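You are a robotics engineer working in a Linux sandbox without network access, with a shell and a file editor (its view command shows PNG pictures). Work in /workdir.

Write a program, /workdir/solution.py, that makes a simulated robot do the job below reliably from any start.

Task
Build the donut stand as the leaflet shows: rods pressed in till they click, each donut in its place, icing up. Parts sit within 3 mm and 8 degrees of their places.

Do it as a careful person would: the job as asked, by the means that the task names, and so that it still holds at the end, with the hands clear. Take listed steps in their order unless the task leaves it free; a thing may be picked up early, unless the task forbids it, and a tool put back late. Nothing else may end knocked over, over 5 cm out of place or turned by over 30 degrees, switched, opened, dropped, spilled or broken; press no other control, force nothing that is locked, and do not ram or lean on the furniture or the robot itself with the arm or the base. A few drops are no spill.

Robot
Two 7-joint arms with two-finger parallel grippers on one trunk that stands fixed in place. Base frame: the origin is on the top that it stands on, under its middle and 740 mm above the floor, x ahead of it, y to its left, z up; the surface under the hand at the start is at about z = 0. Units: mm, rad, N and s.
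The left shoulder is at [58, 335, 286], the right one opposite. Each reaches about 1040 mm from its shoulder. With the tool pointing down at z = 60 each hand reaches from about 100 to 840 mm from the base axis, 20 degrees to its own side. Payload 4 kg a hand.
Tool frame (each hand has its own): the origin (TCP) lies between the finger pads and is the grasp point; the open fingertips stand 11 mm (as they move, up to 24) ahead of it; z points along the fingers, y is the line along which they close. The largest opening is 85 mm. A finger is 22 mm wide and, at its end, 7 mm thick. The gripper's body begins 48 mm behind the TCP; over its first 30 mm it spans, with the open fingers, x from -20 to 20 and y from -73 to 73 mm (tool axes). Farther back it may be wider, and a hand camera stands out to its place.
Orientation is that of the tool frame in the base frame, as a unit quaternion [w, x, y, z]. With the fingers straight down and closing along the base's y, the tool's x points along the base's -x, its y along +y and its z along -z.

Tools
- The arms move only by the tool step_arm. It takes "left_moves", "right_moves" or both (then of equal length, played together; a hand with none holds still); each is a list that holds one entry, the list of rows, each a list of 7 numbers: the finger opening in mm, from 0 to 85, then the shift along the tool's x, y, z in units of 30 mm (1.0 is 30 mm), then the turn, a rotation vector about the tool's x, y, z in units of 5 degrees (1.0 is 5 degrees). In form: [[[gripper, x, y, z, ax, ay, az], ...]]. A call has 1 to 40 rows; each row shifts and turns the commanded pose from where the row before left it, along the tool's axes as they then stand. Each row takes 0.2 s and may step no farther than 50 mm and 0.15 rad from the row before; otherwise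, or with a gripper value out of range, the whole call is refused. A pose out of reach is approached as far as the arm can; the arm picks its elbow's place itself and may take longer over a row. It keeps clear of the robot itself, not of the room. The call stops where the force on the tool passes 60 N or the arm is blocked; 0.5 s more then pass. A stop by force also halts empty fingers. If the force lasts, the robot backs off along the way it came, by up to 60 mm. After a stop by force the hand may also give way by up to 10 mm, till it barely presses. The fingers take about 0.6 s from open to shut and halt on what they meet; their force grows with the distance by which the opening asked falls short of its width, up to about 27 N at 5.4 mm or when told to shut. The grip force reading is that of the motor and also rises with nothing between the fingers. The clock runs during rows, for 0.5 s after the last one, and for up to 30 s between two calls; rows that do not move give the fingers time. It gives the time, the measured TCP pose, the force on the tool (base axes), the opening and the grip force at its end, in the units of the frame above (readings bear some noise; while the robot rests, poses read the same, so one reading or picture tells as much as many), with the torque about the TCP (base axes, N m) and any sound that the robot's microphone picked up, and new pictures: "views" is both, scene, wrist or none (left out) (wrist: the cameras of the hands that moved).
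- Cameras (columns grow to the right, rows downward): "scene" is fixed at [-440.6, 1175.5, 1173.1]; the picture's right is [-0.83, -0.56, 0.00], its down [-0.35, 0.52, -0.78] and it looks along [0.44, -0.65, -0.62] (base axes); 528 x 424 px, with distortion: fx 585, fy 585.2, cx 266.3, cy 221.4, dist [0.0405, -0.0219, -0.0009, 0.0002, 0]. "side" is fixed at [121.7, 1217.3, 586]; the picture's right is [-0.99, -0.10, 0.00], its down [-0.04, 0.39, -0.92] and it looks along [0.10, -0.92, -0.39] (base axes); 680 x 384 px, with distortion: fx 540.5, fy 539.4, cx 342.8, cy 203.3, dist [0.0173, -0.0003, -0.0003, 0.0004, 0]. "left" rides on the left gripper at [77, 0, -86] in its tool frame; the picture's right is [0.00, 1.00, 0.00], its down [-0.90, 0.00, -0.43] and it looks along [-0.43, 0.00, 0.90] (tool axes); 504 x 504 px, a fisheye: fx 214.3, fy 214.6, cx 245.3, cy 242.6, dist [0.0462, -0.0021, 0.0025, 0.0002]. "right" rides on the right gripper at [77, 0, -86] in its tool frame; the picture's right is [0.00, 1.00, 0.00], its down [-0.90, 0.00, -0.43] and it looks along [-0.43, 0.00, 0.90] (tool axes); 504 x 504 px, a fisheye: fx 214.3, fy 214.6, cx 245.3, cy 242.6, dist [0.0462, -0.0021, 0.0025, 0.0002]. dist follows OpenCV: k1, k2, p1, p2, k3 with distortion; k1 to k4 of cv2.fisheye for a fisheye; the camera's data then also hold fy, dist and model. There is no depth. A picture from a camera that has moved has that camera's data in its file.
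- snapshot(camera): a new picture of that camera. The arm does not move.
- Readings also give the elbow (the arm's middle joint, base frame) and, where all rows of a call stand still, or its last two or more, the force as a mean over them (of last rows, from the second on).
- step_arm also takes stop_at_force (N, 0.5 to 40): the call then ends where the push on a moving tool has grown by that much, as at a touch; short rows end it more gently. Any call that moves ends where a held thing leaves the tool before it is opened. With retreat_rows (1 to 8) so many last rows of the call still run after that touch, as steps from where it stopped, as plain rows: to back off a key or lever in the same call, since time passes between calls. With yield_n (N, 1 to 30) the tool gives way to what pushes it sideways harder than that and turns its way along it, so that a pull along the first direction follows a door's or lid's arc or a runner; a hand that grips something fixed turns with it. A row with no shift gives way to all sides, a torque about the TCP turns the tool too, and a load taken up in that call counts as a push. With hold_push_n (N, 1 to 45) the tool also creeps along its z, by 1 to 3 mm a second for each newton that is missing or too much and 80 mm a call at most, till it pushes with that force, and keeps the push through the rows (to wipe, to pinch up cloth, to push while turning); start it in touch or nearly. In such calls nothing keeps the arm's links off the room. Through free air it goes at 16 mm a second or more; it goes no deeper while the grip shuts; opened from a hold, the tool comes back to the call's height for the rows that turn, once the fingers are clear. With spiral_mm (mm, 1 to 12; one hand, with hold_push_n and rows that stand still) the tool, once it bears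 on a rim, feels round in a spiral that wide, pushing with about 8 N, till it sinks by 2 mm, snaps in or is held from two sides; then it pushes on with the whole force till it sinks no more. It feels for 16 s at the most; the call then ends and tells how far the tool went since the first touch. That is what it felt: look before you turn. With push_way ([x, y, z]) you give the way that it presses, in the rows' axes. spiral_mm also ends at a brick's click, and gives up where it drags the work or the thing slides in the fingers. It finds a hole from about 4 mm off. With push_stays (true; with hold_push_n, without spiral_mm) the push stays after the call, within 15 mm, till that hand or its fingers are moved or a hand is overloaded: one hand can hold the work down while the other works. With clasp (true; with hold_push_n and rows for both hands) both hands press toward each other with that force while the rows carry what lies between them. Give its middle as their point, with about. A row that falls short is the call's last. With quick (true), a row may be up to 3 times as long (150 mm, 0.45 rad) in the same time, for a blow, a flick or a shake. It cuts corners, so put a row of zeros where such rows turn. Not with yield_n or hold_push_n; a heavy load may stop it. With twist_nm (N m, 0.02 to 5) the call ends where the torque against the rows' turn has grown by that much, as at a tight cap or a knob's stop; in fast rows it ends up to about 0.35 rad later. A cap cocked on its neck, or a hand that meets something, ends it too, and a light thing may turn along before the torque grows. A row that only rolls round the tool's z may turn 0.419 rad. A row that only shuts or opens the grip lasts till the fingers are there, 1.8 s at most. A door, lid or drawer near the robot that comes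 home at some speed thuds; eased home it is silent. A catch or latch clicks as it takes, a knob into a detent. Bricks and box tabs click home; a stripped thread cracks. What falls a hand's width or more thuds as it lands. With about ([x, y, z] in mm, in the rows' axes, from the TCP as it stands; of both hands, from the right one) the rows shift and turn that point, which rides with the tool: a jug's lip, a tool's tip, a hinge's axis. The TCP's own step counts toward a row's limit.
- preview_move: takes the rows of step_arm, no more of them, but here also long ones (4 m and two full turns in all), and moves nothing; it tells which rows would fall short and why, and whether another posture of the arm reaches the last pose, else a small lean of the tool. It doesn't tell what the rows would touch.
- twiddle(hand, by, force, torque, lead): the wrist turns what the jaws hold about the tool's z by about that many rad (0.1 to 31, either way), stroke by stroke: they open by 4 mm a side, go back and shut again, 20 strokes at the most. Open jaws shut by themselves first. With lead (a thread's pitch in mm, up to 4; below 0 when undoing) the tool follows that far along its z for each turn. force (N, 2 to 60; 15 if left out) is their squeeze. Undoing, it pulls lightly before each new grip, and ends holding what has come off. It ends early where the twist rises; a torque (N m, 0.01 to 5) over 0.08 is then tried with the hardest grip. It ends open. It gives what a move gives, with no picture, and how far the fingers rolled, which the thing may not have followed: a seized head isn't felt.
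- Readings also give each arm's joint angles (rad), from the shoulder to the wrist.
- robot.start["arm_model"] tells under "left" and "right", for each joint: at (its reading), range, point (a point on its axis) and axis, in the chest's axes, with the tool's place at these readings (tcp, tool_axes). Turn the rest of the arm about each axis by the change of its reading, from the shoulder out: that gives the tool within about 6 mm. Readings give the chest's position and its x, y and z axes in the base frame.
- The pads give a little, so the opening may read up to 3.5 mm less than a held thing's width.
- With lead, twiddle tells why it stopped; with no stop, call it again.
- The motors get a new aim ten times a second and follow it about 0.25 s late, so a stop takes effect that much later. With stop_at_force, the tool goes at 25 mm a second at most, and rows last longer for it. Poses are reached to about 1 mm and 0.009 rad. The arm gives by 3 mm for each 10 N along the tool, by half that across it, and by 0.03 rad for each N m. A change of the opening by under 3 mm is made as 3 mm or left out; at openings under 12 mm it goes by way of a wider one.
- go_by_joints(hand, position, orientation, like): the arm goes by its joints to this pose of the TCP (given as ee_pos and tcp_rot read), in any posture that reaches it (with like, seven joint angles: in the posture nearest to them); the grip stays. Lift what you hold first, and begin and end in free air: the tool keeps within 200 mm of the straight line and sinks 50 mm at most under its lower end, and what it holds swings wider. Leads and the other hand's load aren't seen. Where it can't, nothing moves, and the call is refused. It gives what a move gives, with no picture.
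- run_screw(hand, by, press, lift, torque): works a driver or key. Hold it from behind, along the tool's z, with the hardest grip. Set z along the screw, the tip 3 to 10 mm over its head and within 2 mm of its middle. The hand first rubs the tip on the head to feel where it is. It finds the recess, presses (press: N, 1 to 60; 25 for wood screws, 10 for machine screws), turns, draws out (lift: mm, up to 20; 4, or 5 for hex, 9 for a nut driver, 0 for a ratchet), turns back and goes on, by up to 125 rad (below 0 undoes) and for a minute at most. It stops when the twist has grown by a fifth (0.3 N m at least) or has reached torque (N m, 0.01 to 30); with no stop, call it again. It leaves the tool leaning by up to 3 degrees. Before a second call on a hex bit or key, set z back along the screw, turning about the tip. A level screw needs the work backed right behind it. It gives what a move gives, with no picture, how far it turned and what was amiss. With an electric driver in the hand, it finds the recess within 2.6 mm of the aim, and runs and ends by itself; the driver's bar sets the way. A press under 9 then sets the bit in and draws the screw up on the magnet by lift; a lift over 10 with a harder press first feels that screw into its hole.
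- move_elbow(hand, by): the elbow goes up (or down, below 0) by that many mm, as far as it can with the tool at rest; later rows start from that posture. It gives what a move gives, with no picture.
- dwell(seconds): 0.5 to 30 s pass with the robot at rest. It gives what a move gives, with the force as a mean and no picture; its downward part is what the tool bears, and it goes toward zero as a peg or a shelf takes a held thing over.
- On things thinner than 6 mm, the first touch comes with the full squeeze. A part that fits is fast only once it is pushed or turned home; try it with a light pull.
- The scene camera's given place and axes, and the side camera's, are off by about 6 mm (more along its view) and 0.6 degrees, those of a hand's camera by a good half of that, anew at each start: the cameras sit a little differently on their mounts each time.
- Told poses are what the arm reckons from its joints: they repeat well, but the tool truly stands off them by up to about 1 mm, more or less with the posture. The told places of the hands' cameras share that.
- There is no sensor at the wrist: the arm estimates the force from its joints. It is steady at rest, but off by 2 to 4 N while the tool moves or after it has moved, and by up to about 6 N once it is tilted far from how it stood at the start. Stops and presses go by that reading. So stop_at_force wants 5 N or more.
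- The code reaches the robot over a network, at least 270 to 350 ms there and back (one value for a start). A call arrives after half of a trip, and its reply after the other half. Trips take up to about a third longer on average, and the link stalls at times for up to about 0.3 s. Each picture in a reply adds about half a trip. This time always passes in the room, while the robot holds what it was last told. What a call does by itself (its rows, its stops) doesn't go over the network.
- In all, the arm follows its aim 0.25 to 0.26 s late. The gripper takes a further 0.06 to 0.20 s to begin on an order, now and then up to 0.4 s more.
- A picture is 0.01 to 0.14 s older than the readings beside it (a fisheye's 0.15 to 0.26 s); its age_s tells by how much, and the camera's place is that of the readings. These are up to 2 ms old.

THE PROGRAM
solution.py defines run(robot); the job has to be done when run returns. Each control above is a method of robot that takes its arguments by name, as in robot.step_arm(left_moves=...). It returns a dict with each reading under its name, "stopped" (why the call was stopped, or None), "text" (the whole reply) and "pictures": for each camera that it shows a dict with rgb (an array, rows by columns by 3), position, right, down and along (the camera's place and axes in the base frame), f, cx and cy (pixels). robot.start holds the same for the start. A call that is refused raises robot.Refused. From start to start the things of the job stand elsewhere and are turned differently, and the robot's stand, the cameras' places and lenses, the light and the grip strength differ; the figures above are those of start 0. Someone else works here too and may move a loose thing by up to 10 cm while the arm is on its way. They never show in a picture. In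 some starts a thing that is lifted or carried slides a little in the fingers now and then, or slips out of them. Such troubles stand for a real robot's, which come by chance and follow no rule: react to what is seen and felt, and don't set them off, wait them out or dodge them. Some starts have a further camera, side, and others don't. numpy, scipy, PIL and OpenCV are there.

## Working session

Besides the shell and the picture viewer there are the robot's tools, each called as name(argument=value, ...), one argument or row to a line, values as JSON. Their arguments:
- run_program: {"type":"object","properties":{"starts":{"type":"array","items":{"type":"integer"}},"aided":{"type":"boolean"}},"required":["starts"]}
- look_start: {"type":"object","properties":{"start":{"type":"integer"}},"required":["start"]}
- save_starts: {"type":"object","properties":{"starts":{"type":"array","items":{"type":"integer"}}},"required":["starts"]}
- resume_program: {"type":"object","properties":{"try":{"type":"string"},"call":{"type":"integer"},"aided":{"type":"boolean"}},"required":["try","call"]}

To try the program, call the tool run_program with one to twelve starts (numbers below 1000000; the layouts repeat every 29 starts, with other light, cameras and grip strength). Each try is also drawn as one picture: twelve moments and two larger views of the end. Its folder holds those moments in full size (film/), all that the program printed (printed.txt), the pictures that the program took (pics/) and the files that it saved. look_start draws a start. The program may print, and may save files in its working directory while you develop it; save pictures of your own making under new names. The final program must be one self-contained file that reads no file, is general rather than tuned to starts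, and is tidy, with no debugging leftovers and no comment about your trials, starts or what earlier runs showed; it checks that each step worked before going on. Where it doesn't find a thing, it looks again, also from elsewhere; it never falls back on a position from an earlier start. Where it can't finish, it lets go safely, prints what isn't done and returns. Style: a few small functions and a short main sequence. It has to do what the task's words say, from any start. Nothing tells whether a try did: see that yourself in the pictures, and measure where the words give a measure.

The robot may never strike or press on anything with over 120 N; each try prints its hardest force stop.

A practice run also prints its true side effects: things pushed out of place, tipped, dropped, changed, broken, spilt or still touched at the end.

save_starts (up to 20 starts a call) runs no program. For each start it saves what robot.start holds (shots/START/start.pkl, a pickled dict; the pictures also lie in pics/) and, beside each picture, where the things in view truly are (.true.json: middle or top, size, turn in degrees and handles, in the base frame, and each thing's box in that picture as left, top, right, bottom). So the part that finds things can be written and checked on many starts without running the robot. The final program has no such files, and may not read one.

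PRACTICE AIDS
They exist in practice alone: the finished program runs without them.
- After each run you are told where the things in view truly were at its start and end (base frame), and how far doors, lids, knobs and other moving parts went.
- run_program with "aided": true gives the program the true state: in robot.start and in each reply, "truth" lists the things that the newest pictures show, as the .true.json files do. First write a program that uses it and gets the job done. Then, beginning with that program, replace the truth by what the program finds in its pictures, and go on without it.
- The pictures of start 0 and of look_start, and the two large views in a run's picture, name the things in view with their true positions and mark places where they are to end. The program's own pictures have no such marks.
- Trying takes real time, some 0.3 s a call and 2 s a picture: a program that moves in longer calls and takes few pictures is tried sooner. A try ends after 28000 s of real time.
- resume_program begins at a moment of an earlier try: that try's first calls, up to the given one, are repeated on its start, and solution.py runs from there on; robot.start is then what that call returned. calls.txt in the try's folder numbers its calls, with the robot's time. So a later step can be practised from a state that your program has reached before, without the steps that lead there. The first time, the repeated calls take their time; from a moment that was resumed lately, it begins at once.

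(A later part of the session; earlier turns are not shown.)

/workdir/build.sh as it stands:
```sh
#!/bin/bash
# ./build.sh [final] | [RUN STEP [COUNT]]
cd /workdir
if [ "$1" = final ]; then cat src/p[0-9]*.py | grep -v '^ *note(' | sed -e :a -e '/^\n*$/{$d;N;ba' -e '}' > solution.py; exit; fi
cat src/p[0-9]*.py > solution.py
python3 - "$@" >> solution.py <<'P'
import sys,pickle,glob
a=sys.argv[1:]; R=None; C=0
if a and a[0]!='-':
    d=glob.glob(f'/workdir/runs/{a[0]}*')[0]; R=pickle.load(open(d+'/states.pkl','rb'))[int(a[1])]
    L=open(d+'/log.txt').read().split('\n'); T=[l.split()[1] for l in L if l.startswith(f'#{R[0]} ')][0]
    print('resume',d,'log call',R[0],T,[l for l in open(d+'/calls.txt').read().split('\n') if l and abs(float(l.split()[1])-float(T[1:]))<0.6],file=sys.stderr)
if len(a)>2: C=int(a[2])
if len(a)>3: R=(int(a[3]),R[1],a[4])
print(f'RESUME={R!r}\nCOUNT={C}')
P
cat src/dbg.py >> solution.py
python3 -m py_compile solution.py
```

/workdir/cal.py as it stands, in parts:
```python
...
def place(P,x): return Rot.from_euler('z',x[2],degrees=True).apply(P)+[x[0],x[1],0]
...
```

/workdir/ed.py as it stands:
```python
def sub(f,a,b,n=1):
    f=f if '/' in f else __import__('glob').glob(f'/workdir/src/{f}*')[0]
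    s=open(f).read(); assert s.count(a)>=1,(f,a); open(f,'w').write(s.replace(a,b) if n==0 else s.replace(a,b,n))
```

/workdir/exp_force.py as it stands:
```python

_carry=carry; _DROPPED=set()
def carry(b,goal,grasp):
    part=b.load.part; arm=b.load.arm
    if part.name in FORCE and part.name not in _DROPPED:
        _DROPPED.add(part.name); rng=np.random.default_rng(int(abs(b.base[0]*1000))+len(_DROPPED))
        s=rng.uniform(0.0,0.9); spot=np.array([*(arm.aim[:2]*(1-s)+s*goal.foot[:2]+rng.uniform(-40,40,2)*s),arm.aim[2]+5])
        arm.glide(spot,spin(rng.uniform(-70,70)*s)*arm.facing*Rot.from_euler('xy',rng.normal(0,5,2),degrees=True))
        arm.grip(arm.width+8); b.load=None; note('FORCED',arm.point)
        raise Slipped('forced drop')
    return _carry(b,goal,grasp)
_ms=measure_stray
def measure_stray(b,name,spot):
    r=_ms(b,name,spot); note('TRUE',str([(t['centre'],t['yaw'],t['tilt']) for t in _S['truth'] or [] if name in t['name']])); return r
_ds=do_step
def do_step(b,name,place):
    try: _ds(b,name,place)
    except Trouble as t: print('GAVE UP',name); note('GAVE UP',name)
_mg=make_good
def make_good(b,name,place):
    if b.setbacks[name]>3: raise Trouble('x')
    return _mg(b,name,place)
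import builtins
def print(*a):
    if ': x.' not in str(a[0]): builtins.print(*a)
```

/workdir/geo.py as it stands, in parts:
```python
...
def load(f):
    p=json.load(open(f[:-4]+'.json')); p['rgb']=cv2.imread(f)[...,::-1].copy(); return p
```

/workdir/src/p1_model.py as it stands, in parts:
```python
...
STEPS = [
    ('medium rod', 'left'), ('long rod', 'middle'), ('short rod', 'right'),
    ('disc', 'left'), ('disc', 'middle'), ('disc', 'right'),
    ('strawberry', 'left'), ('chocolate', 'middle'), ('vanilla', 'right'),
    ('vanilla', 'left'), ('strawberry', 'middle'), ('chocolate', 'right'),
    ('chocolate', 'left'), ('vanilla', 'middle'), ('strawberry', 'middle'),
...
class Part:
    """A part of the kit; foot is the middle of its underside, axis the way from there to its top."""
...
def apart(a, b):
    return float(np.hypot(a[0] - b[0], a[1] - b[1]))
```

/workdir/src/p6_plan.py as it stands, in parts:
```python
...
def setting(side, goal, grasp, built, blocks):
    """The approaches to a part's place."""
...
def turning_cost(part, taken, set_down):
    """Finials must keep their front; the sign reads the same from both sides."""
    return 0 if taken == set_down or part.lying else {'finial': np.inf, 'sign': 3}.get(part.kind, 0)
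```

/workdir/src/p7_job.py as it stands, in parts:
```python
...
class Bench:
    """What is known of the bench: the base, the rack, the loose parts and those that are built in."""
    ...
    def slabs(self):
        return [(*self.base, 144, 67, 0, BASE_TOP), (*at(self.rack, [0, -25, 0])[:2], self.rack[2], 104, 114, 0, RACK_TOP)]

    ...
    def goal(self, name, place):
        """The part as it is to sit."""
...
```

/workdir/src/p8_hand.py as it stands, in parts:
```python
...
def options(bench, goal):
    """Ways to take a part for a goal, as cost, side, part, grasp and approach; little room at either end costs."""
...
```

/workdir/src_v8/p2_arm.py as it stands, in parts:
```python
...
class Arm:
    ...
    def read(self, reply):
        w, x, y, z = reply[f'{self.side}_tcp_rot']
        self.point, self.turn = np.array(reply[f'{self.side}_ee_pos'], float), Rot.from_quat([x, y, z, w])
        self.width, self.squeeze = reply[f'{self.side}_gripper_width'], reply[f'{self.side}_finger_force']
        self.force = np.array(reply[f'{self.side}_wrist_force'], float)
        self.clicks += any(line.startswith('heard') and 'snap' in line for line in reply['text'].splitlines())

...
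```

```bash
cd /workdir && cat ed.py && cp -r src src_v9pre && python3 - <<'E'
from ed import sub
sub('p7', "for share in (0.1, 0.5)) if without else 0\n", "for share in (0.1, 0.5)) if without else np.inf\n")
sub('p6', '''def setting(side, goal, grasp, built, blocks):
    """The approaches to a part's place."""
    rods = [part for part in built if part.kind == 'rod' and apart(part.foot, goal.foot) < 10]
''', '''def setting(bench, side, part, goal, grasp):
    """The approaches to a part's goal; with one that was taken lying, the hand may come low over the slabs."""
    blocks = bench.blocks(part if part.home else None) + (bench.slabs() if part.lying else [])
    rods = [rod for rod in bench.built if rod.kind == 'rod' and apart(rod.foot, goal.foot) < 10]
''')
sub('p8', "settings = setting(side, goal, grasp, bench.built, bench.blocks(parts[0] if goal.home else None) + bench.slabs())", "settings = setting(bench, side, parts[0], goal, grasp)")
sub('p8', "ways = setting(load.arm.side, goal, grasp, bench.built, bench.blocks())", "ways = setting(bench, load.arm.side, load.part, goal, grasp)")
sub('p9', "setting(arm.side, spot, upright, [], bench.blocks())", "setting(bench, arm.side, donut, spot, upright)")
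E
grep -n "setting(" src/*.py
```

```text
def sub(f,a,b,n=1):
    f=f if '/' in f else __import__('glob').glob(f'/workdir/src/{f}*')[0]
    s=open(f).read(); assert s.count(a)>=1,(f,a); open(f,'w').write(s.replace(a,b) if n==0 else s.replace(a,b,n))
src/p6_plan.py:115:def setting(bench, side, part, goal, grasp):
src/p8_hand.py:38:        settings = setting(bench, side, parts[0], goal, grasp)
src/p8_hand.py:268:    ways = setting(bench, load.arm.side, load.part, goal, grasp)
src/p9_main.py:165:        return [way.heading for way in setting(bench, arm.side, donut, spot, upright)]
```

```bash
cd /workdir && cat > d17.py <<'E'
import glob,pickle,sys,time
src=sys.argv[1]
for _f in sorted(glob.glob(f'/workdir/{src}/p[1-9]*_*.py')): exec(open(_f).read())
def note(*a): pass
def bench_of(st):
    b=Bench.__new__(Bench); b.base,b.rack,b.busy,b.fences=np.array(st['base']),np.array(st['rack']),st['busy'],st['fences']
    b.tray=[np.array(t) for t in st['tray']]; b.setbacks=collections.Counter()
    b.loose,b.built=([Part(n,np.array(f),y) for n,f,y in st[k]] for k in ('loose','built')); return b
for f in sorted(glob.glob('runs/046*/states.pkl'))[:6]:
    S=pickle.load(open(f,'rb'))
    for k in (0,1,2,3,6,14,15,16,17,18):
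        if k not in S: continue
        b=bench_of(S[k][1]); g=b.goal(*STEPS[k]); o=sorted(options(b,g),key=lambda c:c[0])
        c,side,part,grasp,way=o[0]
        b.loose.remove(part)
        ways=setting(b,side,part,g,grasp) if src=='src' else setting(side,g,grasp,b.built,b.blocks())
        w=min(ways,key=lambda w:w.cost+turning_cost(part,way.heading,w.heading))
        print(f[5:18],k,len(o),round(c,2),side,grasp.pitch,way.heading,w.heading)
E
(python3 d17.py src > /tmp/a.txt &  python3 d17.py src_v8 > /tmp/b.txt; wait); wc -l /tmp/a.txt; diff /tmp/a.txt /tmp/b.txt
```

```text
60 /tmp/a.txt
1c1
< 046_start100/ 0 78 1.12 right 0 140 160
---
> 046_start100/ 0 78 1.12 right 0 140 260
3c3
< 046_start100/ 2 148 1.31 right 0 260 240
---
> 046_start100/ 2 148 1.31 right 0 260 320
11c11
< 046_start101/ 0 91 1.15 right 0 320 20
---
> 046_start101/ 0 91 1.15 right 0 320 40
13c13
< 046_start101/ 2 166 1.18 right 0 80 140
---
> 046_start101/ 2 166 1.18 right 0 80 40
21c21
< 046_start102/ 0 64 1.07 right 0 140 160
---
> 046_start102/ 0 64 1.07 right 0 140 80
23c23
< 046_start102/ 2 90 1.21 right 0 80 220
---
> 046_start102/ 2 90 1.21 right 0 80 320
33c33
< 046_start103/ 2 172 1.26 right 0 80 180
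---
> 046_start103/ 2 172 1.26 right 0 80 40
43c43
< 046_start104/ 2 116 1.17 right 0 80 180
---
> 046_start104/ 2 116 1.17 right 0 80 320
51c51
< 046_start105/ 0 83 1.03 right 0 220 0
---
> 046_start105/ 0 83 1.03 right 0 220 320
53c53
< 046_start105/ 2 145 1.38 right 0 80 60
---
> 046_start105/ 2 145 1.38 right 0 80 40
```

```bash
cd /workdir && cat > force.sh <<'E'
#!/bin/bash
cd /workdir; ./build.sh - 0 ${2:-0} && cat exp_force.py >> solution.py && echo "FORCE=$1" >> solution.py && python3 -m py_compile solution.py
E
./force.sh "('medium rod','long rod','short rod')" 3; cat lg.sh seg.sh tr.py
```

```text
#!/bin/bash
# short log of the last (or given) run
cd /workdir; L=$(ls -d runs/${1:-*}* | tail -1); echo $L
grep -v ' \. dwel\| \. step\|picture\| \. go_b\| \. preview every' $L/log.txt | cut -c1-${2:-200}; grep 'heard' $L/log.txt | grep -v snap | cut -c1-200; tail -n 3 $L/log.txt | cut -c1-300; cat $L/printed.txt
#!/bin/bash
# seg.sh RUN FROM TO : log lines by call number
awk -v a=$2 -v b=$3 '{n=substr($1,2)+0} n>=a && n<=b' /workdir/runs/$1*/log.txt | grep -v 'preview every' | sed -E 's/ (-?[0-9]\.[0-9] ){7}e[0-9]+//; s/stopped in row/stop/; s/the force on the tool changed by as much as was asked/force/; s/ \((right|left) hand\)//' | cut -c1-${4:-170}
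import glob,re,sys
for f in sorted(glob.glob(f'/workdir/runs/{sys.argv[1]}*/log.txt')):
    L=open(f).read().split('\n'); step=None; out=[]; n=0; tg=0; felt=[]; extra=0
    for l in L:
        if ' STEP ' in l: step=' '.join(l.split()[3:]); n+=1
        if ' grip ' in l: tg=float(l.split()[1][1:])
        if ' felt ' in l and l.split()[3]!='49': felt.append(l.split()[3])
        if ' tried ' in l and '[0.00 0.00 0.00]' not in l: extra+=1
        if 'TROUBLE' in l: out.append(f"\n    {l.split()[0]} [{step}:{l.split('TROUBLE')[1][:60]} +{float(l.split()[1][1:])-tg:.0f}s]")
        elif 'thud' in l: out.append(f"\n    {l.split()[0]} thud ({step})")
    print(f.split('/')[3],n,'regrips',felt,'extra tries',extra,''.join(out[:12]))
```

run_program(
  starts=[115,116,117,118],
  aided=true,
)

```text
start 115: the program ran to its end; ended at 970 s after 399 calls; force stops 0; side effects: none; picture: runs/050_start115/film.png
truly, at the start (base frame, mm): marble base middle [280.0, 40.0, 12.0], turned 99.0 degrees; oak disc middle [266.0, -183.0, 26.0], turned -75.0 degrees; strawberry ring donut middle [297.0, 419.0, 18.0], turned -129.0 degrees; vanilla ring donut middle [376.0, 418.0, 18.0], turned -82.0 degrees; chocolate ring donut middle [218.0, 419.0, 18.0], turned -35.0 degrees; horseshoe finial middle [199.0, -205.0, 52.0], turned -75.0 degrees; oak disc middle [284.0, -255.0, 26.0], turned -75.0 degrees; chocolate ring donut middle [218.0, 340.0, 18.0], turned 153.0 degrees; strawberry ring donut middle [297.0, 340.0, 18.0], turned -160.0 degrees; vanilla ring donut middle [376.0, 339.0, 18.0], turned -113.0 degrees; strawberry ring donut middle [297.0, 261.0, 18.0], turned -66.0 degrees; trophy finial middle [217.0, -273.0, 51.0], turned -75.0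 degrees; oak disc middle [303.0, -328.0, 26.0], turned -75.0 degrees; vanilla ring donut middle [376.0, 260.0, 18.0], turned 122.0 degrees; chocolate ring donut middle [218.0, 261.0, 18.0], turned 169.0 degrees; rose finial middle [234.0, -341.0, 51.0], turned -75.0 degrees
truly, at the end (base frame, mm): marble base middle [280.0, 40.0, 12.0], turned 99.0 degrees; oak disc middle [265.0, -183.0, 26.0], turned -75.0 degrees; strawberry ring donut middle [297.0, 419.0, 18.0], turned -129.0 degrees; vanilla ring donut middle [376.0, 418.0, 18.0], turned -82.0 degrees; chocolate ring donut middle [218.0, 419.0, 18.0], turned -35.0 degrees; horseshoe finial middle [199.0, -205.0, 52.0], turned -75.0 degrees; oak disc middle [284.0, -256.0, 26.0], turned -75.0 degrees; chocolate ring donut middle [218.0, 340.0, 18.0], turned 153.0 degrees; strawberry ring donut middle [297.0, 340.0, 18.0], turned -160.0 degrees; vanilla ring donut middle [376.0, 339.0, 18.0], turned -113.0 degrees; strawberry ring donut middle [297.0, 261.0, 18.0], turned -66.0 degrees; trophy finial middle [216.0, -273.0, 51.0], turned -75.0 degrees; oak disc middle [303.0, -328.0, 26.0], turned -75.0 degrees; vanilla ring donut middle [376.0, 260.0, 18.0], turned 122.0 degrees; chocolate ring donut middle [218.0, 261.0, 18.0], turned 169.0 degrees; rose finial middle [234.0, -341.0, 51.0], turned -75.0 degrees
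The medium rod (left): it slipped out of the fingers.
The medium rod (left): it slipped out of the fingers.
The medium rod (left): it slipped out of the fingers.
The medium rod (left): it is not to be seen, or no hand has room at it.
GAVE UP medium rod
The long rod (middle): forced drop.
The long rod (middle): it is not to be seen, or no hand has room at it.
The long rod (middle): it is not to be seen, or no hand has room at it.
The long rod (middle): it is not to be seen, or no hand has room at it.
GAVE UP long rod
The short rod (right): forced drop.
The short rod (right): it does not stand where it was sought.
The short rod (right): it does not stand where it was sought.
The short rod (right): it does not stand where it was sought.
GAVE UP short rod
The donut stand is built.

start 116: the program ran to its end; ended at 1270 s after 603 calls; force stops 0; side effects: none; picture: runs/050_start116/film.png
truly, at the start (base frame, mm): marble base middle [279.0, 38.0, 12.0], turned -113.0 degrees; oak disc middle [269.0, -210.0, 26.0], turned -70.0 degrees; strawberry ring donut middle [320.0, 414.0, 18.0], turned -129.0 degrees; vanilla ring donut middle [399.0, 414.0, 18.0], turned -82.0 degrees; chocolate ring donut middle [241.0, 414.0, 18.0], turned -35.0 degrees; horseshoe finial middle [205.0, -238.0, 52.0], turned -70.0 degrees; oak disc middle [294.0, -281.0, 26.0], turned -70.0 degrees; chocolate ring donut middle [241.0, 335.0, 18.0], turned 153.0 degrees; strawberry ring donut middle [320.0, 335.0, 18.0], turned -160.0 degrees; vanilla ring donut middle [399.0, 335.0, 18.0], turned -113.0 degrees; strawberry ring donut middle [320.0, 256.0, 18.0], turned -66.0 degrees; trophy finial middle [228.0, -304.0, 51.0], turned -70.0 degrees; oak disc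 middle [319.0, -351.0, 26.0], turned -70.0 degrees; vanilla ring donut middle [399.0, 256.0, 18.0], turned 122.0 degrees; chocolate ring donut middle [241.0, 256.0, 18.0], turned 169.0 degrees; rose finial middle [252.0, -370.0, 51.0], turned -70.0 degrees
truly, at the end (base frame, mm): marble base middle [279.0, 38.0, 12.0], turned -113.0 degrees; oak disc middle [267.0, -207.0, 26.0], turned -70.0 degrees; strawberry ring donut middle [320.0, 414.0, 18.0], turned -129.0 degrees; vanilla ring donut middle [399.0, 414.0, 18.0], turned -82.0 degrees; chocolate ring donut middle [241.0, 414.0, 18.0], turned -35.0 degrees; horseshoe finial middle [203.0, -236.0, 52.0], turned -69.0 degrees; oak disc middle [293.0, -277.0, 26.0], turned -70.0 degrees; chocolate ring donut middle [241.0, 335.0, 18.0], turned 153.0 degrees; strawberry ring donut middle [320.0, 335.0, 18.0], turned -160.0 degrees; vanilla ring donut middle [399.0, 335.0, 18.0], turned -113.0 degrees; strawberry ring donut middle [320.0, 256.0, 18.0], turned -66.0 degrees; trophy finial middle [227.0, -302.0, 51.0], turned -69.0 degrees; oak disc middle [319.0, -348.0, 26.0], turned -70.0 degrees; vanilla ring donut middle [399.0, 256.0, 18.0], turned 122.0 degrees; chocolate ring donut middle [241.0, 256.0, 18.0], turned 169.0 degrees; rose finial middle [252.0, -368.0, 51.0], turned -70.0 degrees
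The medium rod (left): forced drop.
The medium rod (left): it is not to be seen, or no hand has room at it.
The medium rod (left): it is not to be seen, or no hand has room at it.
The medium rod (left): it is not to be seen, or no hand has room at it.
GAVE UP medium rod
The long rod (middle): forced drop.
The long rod (middle): it did not click.
The long rod (middle): it is not to be seen, or no hand has room at it.
The long rod (middle): it is not to be seen, or no hand has room at it.
GAVE UP long rod
The short rod (right): forced drop.
The short rod (right): it does not go in.
The short rod (right): it does not stand where it was sought.
The short rod (right): it did not click.
GAVE UP short rod
The donut stand is built.

start 117: the program ran to its end; ended at 1318 s after 582 calls; force stops 1, the hardest at 62 N; side effects: none; picture: runs/050_start117/film.png
truly, at the start (base frame, mm): marble base middle [266.0, -164.0, 12.0], turned 18.0 degrees; oak disc middle [330.0, -381.0, 26.0], turned -84.0 degrees; strawberry ring donut middle [209.0, 214.0, 18.0], turned -124.0 degrees; vanilla ring donut middle [288.0, 220.0, 18.0], turned -77.0 degrees; chocolate ring donut middle [131.0, 207.0, 18.0], turned -30.0 degrees; horseshoe finial middle [261.0, -393.0, 52.0], turned -84.0 degrees; oak disc middle [338.0, -455.0, 26.0], turned -84.0 degrees; chocolate ring donut middle [137.0, 128.0, 18.0], turned 158.0 degrees; strawberry ring donut middle [216.0, 135.0, 18.0], turned -155.0 degrees; vanilla ring donut middle [295.0, 142.0, 18.0], turned -108.0 degrees; strawberry ring donut middle [223.0, 56.0, 18.0], turned -61.0 degrees; trophy finial middle [268.0, -463.0, 51.0], turned -84.0 degrees; oak disc middle [346.0, -530.0, 26.0],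 turned -84.0 degrees; vanilla ring donut middle [302.0, 63.0, 18.0], turned 127.0 degrees; chocolate ring donut middle [144.0, 49.0, 18.0], turned 174.0 degrees; rose finial middle [276.0, -533.0, 51.0], turned -84.0 degrees
truly, at the end (base frame, mm): marble base middle [266.0, -164.0, 12.0], turned 18.0 degrees; oak disc middle [330.0, -381.0, 26.0], turned -84.0 degrees; strawberry ring donut middle [209.0, 214.0, 18.0], turned -124.0 degrees; vanilla ring donut middle [288.0, 220.0, 18.0], turned -77.0 degrees; chocolate ring donut middle [131.0, 207.0, 18.0], turned -30.0 degrees; horseshoe finial middle [261.0, -393.0, 52.0], turned -84.0 degrees; oak disc middle [338.0, -455.0, 26.0], turned -84.0 degrees; chocolate ring donut middle [137.0, 128.0, 18.0], turned 158.0 degrees; strawberry ring donut middle [216.0, 135.0, 18.0], turned -155.0 degrees; vanilla ring donut middle [295.0, 142.0, 18.0], turned -108.0 degrees; strawberry ring donut middle [223.0, 56.0, 18.0], turned -61.0 degrees; trophy finial middle [268.0, -463.0, 51.0], turned -84.0 degrees; oak disc middle [346.0, -530.0, 26.0], turned -84.0 degrees; vanilla ring donut middle [302.0, 63.0, 18.0], turned 127.0 degrees; chocolate ring donut middle [144.0, 49.0, 18.0], turned 174.0 degrees; rose finial middle [276.0, -533.0, 51.0], turned -84.0 degrees
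The medium rod (left): forced drop.
The medium rod (left): it does not go in.
Freeing the hand: the rod does not touch down.
The medium rod (left): it does not stand where it was sought.
The medium rod (left): it does not stand where it was sought.
GAVE UP medium rod
The long rod (middle): forced drop.
The long rod (middle): the right hand did not get to [ 260. -147.   94.] (stopped in row 1 (right hand): the force on the tool passed its limit at 62 N (the readings are from after the stop); the commanded pose is now the measured one).
The long rod (middle): it does not stand where it was sought.
The long rod (middle): it does not stand where it was sought.
GAVE UP long rod
The short rod (right): forced drop.
The short rod (right): it is not to be seen, or no hand has room at it.
The short rod (right): it is not to be seen, or no hand has room at it.
The short rod (right): it is not to be seen, or no hand has room at it.
GAVE UP short rod
The donut stand is built.

start 118: the program ran to its end; ended at 1032 s after 482 calls; force stops 0; side effects: none; picture: runs/050_start118/film.png
truly, at the start (base frame, mm): marble base middle [228.0, 44.0, 12.0], turned -29.0 degrees; oak disc middle [265.0, -191.0, 26.0], turned -73.0 degrees; strawberry ring donut middle [294.0, 405.0, 18.0], turned -133.0 degrees; vanilla ring donut middle [372.0, 399.0, 18.0], turned -86.0 degrees; chocolate ring donut middle [215.0, 411.0, 18.0], turned -39.0 degrees; horseshoe finial middle [200.0, -216.0, 52.0], turned -73.0 degrees; oak disc middle [287.0, -262.0, 26.0], turned -73.0 degrees; chocolate ring donut middle [209.0, 332.0, 18.0], turned 149.0 degrees; strawberry ring donut middle [288.0, 326.0, 18.0], turned -164.0 degrees; vanilla ring donut middle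 [367.0, 320.0, 18.0], turned -117.0 degrees; strawberry ring donut middle [282.0, 247.0, 18.0], turned -70.0 degrees; trophy finial middle [221.0, -283.0, 51.0], turned -73.0 degrees; oak disc middle [310.0, -334.0, 26.0], turned -73.0 degrees; vanilla ring donut middle [361.0, 242.0, 18.0], turned 118.0 degrees; chocolate ring donut middle [203.0, 253.0, 18.0], turned 165.0 degrees; rose finial middle [242.0, -350.0, 51.0], turned -73.0 degrees
truly, at the end (base frame, mm): marble base middle [228.0, 44.0, 12.0], turned -29.0 degrees; oak disc middle [265.0, -191.0, 26.0], turned -73.0 degrees; strawberry ring donut middle [294.0, 405.0, 18.0], turned -133.0 degrees; vanilla ring donut middle [372.0, 399.0, 18.0], turned -86.0 degrees; chocolate ring donut middle [215.0, 411.0, 18.0], turned -39.0 degrees; horseshoe finial middle [163.0, -177.0, 19.0], turned -158.0 degrees; oak disc middle [286.0, -261.0, 26.0], turned -73.0 degrees; chocolate ring donut middle [209.0, 332.0, 18.0], turned 149.0 degrees; strawberry ring donut middle [288.0, 326.0, 18.0], turned -164.0 degrees; vanilla ring donut middle [367.0, 320.0, 18.0], turned -117.0 degrees; strawberry ring donut middle [282.0, 247.0, 18.0], turned -70.0 degrees; trophy finial middle [221.0, -283.0, 51.0], turned -73.0 degrees; oak disc middle [310.0, -334.0, 26.0], turned -73.0 degrees; vanilla ring donut middle [361.0, 242.0, 18.0], turned 118.0 degrees; chocolate ring donut middle [203.0, 253.0, 18.0], turned 165.0 degrees; rose finial middle [242.0, -350.0, 51.0], turned -73.0 degrees
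The medium rod (left): forced drop.
The long rod (middle): forced drop.
The long rod (middle): it does not stand where it was sought.
The long rod (middle): it does not stand where it was sought.
The long rod (middle): it does not stand where it was sought.
GAVE UP long rod
The short rod (right): forced drop.
The short rod (right): it did not click.
The short rod (right): it is not to be seen, or no hand has room at it.
The short rod (right): it is not to be seen, or no hand has room at it.
GAVE UP short rod
The donut stand is built.
```

```bash
cd /workdir && for s in 115 116; do echo == $s; grep -v ' \. dwel\| \. step\|picture\| \. go_b\| \. preview\| rack \| base \|stock\|follow\|REFUSED' runs/050_start$s/log.txt | cut -c1-150 | awk '/ tried /{n++; if(n%6!=1) next} {print}' | sed -n '4,75p'; done
```

```text
== 115
#65 t193 STEP 0 medium rod left
#65 t193 take medium rod right 0 8 40 0.69
#77 t215 grip 8.00 42.50 [-0.09 -0.50 0.10]
#82 t222 TROUBLE it slipped out of the fingers
#99 t274 lies 0.97 [326.00 -99.46 108.00] [0.95 0.98] [349.12 -166.24 23.67] [309.25 -43.59 31.50] 129.21
#99 t274 take medium rod right 35 8 0 1.73
#112 t297 grip 7.60 42.90 [0.10 -0.20 -0.50]
#113 t298 TROUBLE it slipped out of the fingers
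#131 t349 lies 0.70 [342.00 -110.75 111.00] [0.86 0.91] [365.64 -170.30 4.15] [321.88 -57.41 41.63] 126.74
#131 t349 take medium rod right 35 8 0 1.10
#144 t376 grip 7.60 42.90 [-0.26 -0.25 0.42]
#147 t381 set 300 1.13
#154 t400 touch [-0.12 -0.14 1.09] [-0.50 0.60 1.10]
#159 t410 tried [0.00 0.00 0.00] [-0.64 0.13 -12.09] 17 [0.40 -1.60 2.00]
#163 t416 take medium rod right 0 8 40 0.69
#170 t427 lean 0.87 [0.11 1.51 0.00]
#176 t437 grip 8.00 42.50 [-0.32 -0.44 -0.40]
#178 t440 TROUBLE it slipped out of the fingers
#194 t479 lies 0.49 [438.00 604.35 90.00] [0.42 0.47] [430.02 591.04 115.05] [412.73 638.96 113.63] 50.97
#203 t497 lies 0.48 [284.00 -275.78 24.00] [0.51 0.55] [231.34 -287.44 35.21] [345.61 -239.18 34.99] 124.05
#203 t497 TROUBLE it is not to be seen, or no hand has room at it
#204 t501 TROUBLE x
#205 t502 TROUBLE x
#206 t503 TROUBLE x
#207 t504 TROUBLE x
#208 t505 GAVE UP medium rod
#208 t505 STEP 0 long rod middle
#208 t505 take long rod right 0 8 220 0.43
#220 t526 grip 8.00 42.40 [-0.32 -0.41 0.20]
#226 t534 FORCED [331.20 -193.00 334.00]
#226 t534 TROUBLE forced drop
#243 t580 lies 0.82 [400.00 -167.48 18.00] [0.95 0.90] [329.49 -193.36 29.34] [472.81 -141.74 2.80] 154.62
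#243 t580 TROUBLE it is not to be seen, or no hand has room at it
#260 t632 lies 0.70 [402.00 -167.36 24.00] [0.91 0.90] [329.86 -193.34 30.27] [473.49 -141.49 3.27] 155.07
#260 t632 TROUBLE it is not to be seen, or no hand has room at it
#277 t684 lies 0.84 [404.00 -166.97 24.00] [0.92 0.93] [329.47 -193.55 31.02] [473.84 -140.88 1.44] 156.49
#277 t684 TROUBLE it is not to be seen, or no hand has room at it
#278 t688 TROUBLE x
#279 t689 TROUBLE x
#280 t690 TROUBLE x
#281 t691 TROUBLE x
#282 t692 GAVE UP long rod
#282 t692 STEP 0 short rod right
#282 t692 take short rod right 0 8 200 1.16
#294 t713 grip 8.00 42.60 [0.11 0.42 0.20]
#300 t721 FORCED [283.20 15.60 281.40]
#300 t721 TROUBLE forced drop
#317 t767 lies 0.91 [378.00 -175.07 18.00] [0.95 0.93] [329.55 -193.87 30.22] [473.28 -141.54 1.70] 155.60
#317 t767 take short rod right 0 8 60 0.81
#324 t786 lean 0.58 [-13.04 -0.29 0.00]
#324 t786 TROUBLE it does not stand where it was sought
#342 t833 lies 0.88 [380.00 -176.65 24.00] [0.91 0.88] [329.57 -193.34 28.55] [473.52 -141.44 2.31] 155.25
#351 t853 lies 0.59 [438.00 591.10 90.00] [0.48 0.51] [430.65 586.81 115.62] [413.17 635.68 111.53] 52.07
#351 t853 take short rod right 0 8 180 0.35
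#358 t871 lean 0.18 [0.14 -21.99 0.00]
#358 t871 TROUBLE it does not stand where it was sought
#376 t920 lies 0.90 [376.00 -178.94 24.00] [0.90 0.92] [329.54 -193.57 29.28] [473.42 -141.49 2.95] 155.27
#385 t940 lies 0.63 [438.00 592.89 90.00] [0.47 0.52] [429.84 587.67 115.82] [412.30 642.13 114.78] 57.23
#385 t940 take short rod left 0 8 60 0.65
#392 t953 lean 0.62 [-14.45 -0.31 0.00]
#392 t953 TROUBLE it does not stand where it was sought
#394 t957 TROUBLE x
#395 t958 TROUBLE x
#396 t959 TROUBLE x
#397 t960 TROUBLE x
#398 t961 GAVE UP short rod
== 116
#65 t193 STEP 0 medium rod left
#65 t193 take medium rod right 0 8 320 0.69
#77 t217 grip 8.00 43.40 [0.03 0.18 -0.10]
#83 t226 FORCED [355.20 54.60 308.10]
#83 t226 TROUBLE forced drop
#99 t265 lies 0.77 [396.00 60.50 39.00] [0.95 0.90] [360.22 34.62 5.28] [458.52 116.46 3.60] 127.92
#99 t265 TROUBLE it is not to be seen, or no hand has room at it
#116 t310 lies 0.85 [406.00 72.72 39.00] [0.83 0.95] [359.43 34.71 5.26] [457.67 116.47 3.57] 127.82
#116 t310 TROUBLE it is not to be seen, or no hand has room at it
#133 t357 lies 0.86 [406.00 72.20 39.00] [0.86 0.93] [359.76 34.80 4.95] [458.20 116.62 3.25] 128.01
#133 t357 TROUBLE it is not to be seen, or no hand has room at it
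#134 t360 TROUBLE x
#135 t362 TROUBLE x
#136 t363 TROUBLE x
#137 t364 TROUBLE x
#138 t365 GAVE UP medium rod
#138 t365 STEP 0 long rod middle
#138 t365 take long rod right 0 8 200 0.40
#151 t398 grip 8.00 44.10 [-0.92 0.17 -0.60]
#157 t406 FORCED [373.50 -301.40 333.90]
#157 t406 TROUBLE forced drop
#174 t450 lies 0.93 [444.00 -218.00 78.00] [0.96 0.98] [427.92 -293.24 4.67] [462.04 -144.84 4.83] 152.27
#174 t450 take long rod right 45 8 180 1.90
#187 t481 grip 8.00 43.30 [0.00 -0.90 0.00]
#190 t486 set 140 0.53
#197 t510 touch [0.46 0.09 0.78] [-3.10 1.50 0.90]
#202 t521 tried [0.00 0.00 0.00] [0.15 -0.30 -11.87] 17 [-1.40 0.70 1.40]
#206 t527 take long rod right 0 8 0 0.43
#213 t540 lean 0.83 [-0.34 -0.23 0.00]
#219 t551 grip 8.00 43.70 [0.10 0.07 0.20]
#222 t556 set 120 0.36
#232 t575 touch [-0.21 0.27 -0.60] [-0.70 -0.20 1.60]
#234 t576 foot [-0.01 -0.23 0.00] 1.00
#248 t596 TROUBLE it did not click
#250 t600 set 180 0.43
#259 t620 touch [0.43 0.65 -3.90] [-0.80 0.00 1.80]
#282 t674 lies 0.67 [402.00 70.09 39.00] [0.90 0.93] [359.86 34.63 4.86] [458.07 116.32 3.16] 127.76
#282 t674 TROUBLE it is not to be seen, or no hand has room at it
#299 t722 lies 0.71 [408.00 74.20 39.00] [0.89 0.91] [360.30 35.13 5.46] [458.23 116.50 3.78] 127.34
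#299 t722 TROUBLE it is not to be seen, or no hand has room at it
#300 t726 TROUBLE x
#301 t727 TROUBLE x
#302 t728 TROUBLE x
#303 t729 TROUBLE x
#304 t730 GAVE UP long rod
#304 t730 STEP 0 short rod right
#304 t730 take short rod left 0 8 60 0.65
#316 t752 grip 8.00 43.90 [0.26 -0.10 0.80]
#322 t761 FORCED [266.30 -69.80 282.40]
#322 t761 TROUBLE forced drop
#340 t812 lies 0.96 [222.00 -33.80 144.00] [0.95 0.97] [268.05 -70.12 29.53] [185.79 -7.09 29.53] 103.63
#340 t812 take short rod right 45 8 180 0.47
#353 t835 grip 8.00 43.60 [-0.10 0.10 -0.30]
#356 t840 set 0 0.62
#363 t858 touch [-0.05 0.63 0.60] [1.00 -1.80 0.00]
#381 t883 tried [1.30 0.00 0.00] [1.93 0.39 -4.61] 17 [1.10 -2.10 -0.60]
#408 t918 tried [1.30 1.30 0.00] [1.34 1.10 -4.38] 17 [1.20 -2.00 -1.10]
#435 t951 tried [2.60 1.30 0.00] [2.07 1.73 -3.62] 17 [1.50 -3.20 -1.10]
#462 t985 tried [1.30 2.60 0.00] [1.59 2.22 -4.44] 17 [0.30 -1.70 -0.40]
#463 t986 TROUBLE it does not go in
#465 t989 set 0 0.62
#472 t1000 touch [-0.62 0.94 7.47] [1.30 -1.60 -0.40]
#496 t1053 lies 0.89 [412.00 77.80 39.00] [0.88 0.91] [359.91 34.58 5.01] [458.26 116.33 3.33] 127.91
#504 t1068 lies 0.67 [438.00 593.71 90.00] [0.52 0.56] [429.38 590.66 115.15] [411.67 638.10 112.24] 50.73
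#504 t1068 take short rod left 0 8 20 0.36
#510 t1086 lean 0.12 [4.12 19.30 0.00]
#510 t1086 TROUBLE it does not stand where it was sought
#528 t1134 lies 0.88 [412.00 77.62 39.00] [0.80 0.91] [359.71 34.51 5.77] [457.67 116.01 4.08] 127.45
#536 t1150 lies 0.61 [440.00 597.92 90.00] [0.49 0.54] [429.50 591.54 113.51] [411.86 645.73 113.45] 56.99
#536 t1150 take short rod left 0 8 60 0.65
#543 t1163 lean 0.86 [-0.41 6.13 0.00]
#549 t1175 grip 7.60 43.90 [0.42 -0.55 -0.39]
```

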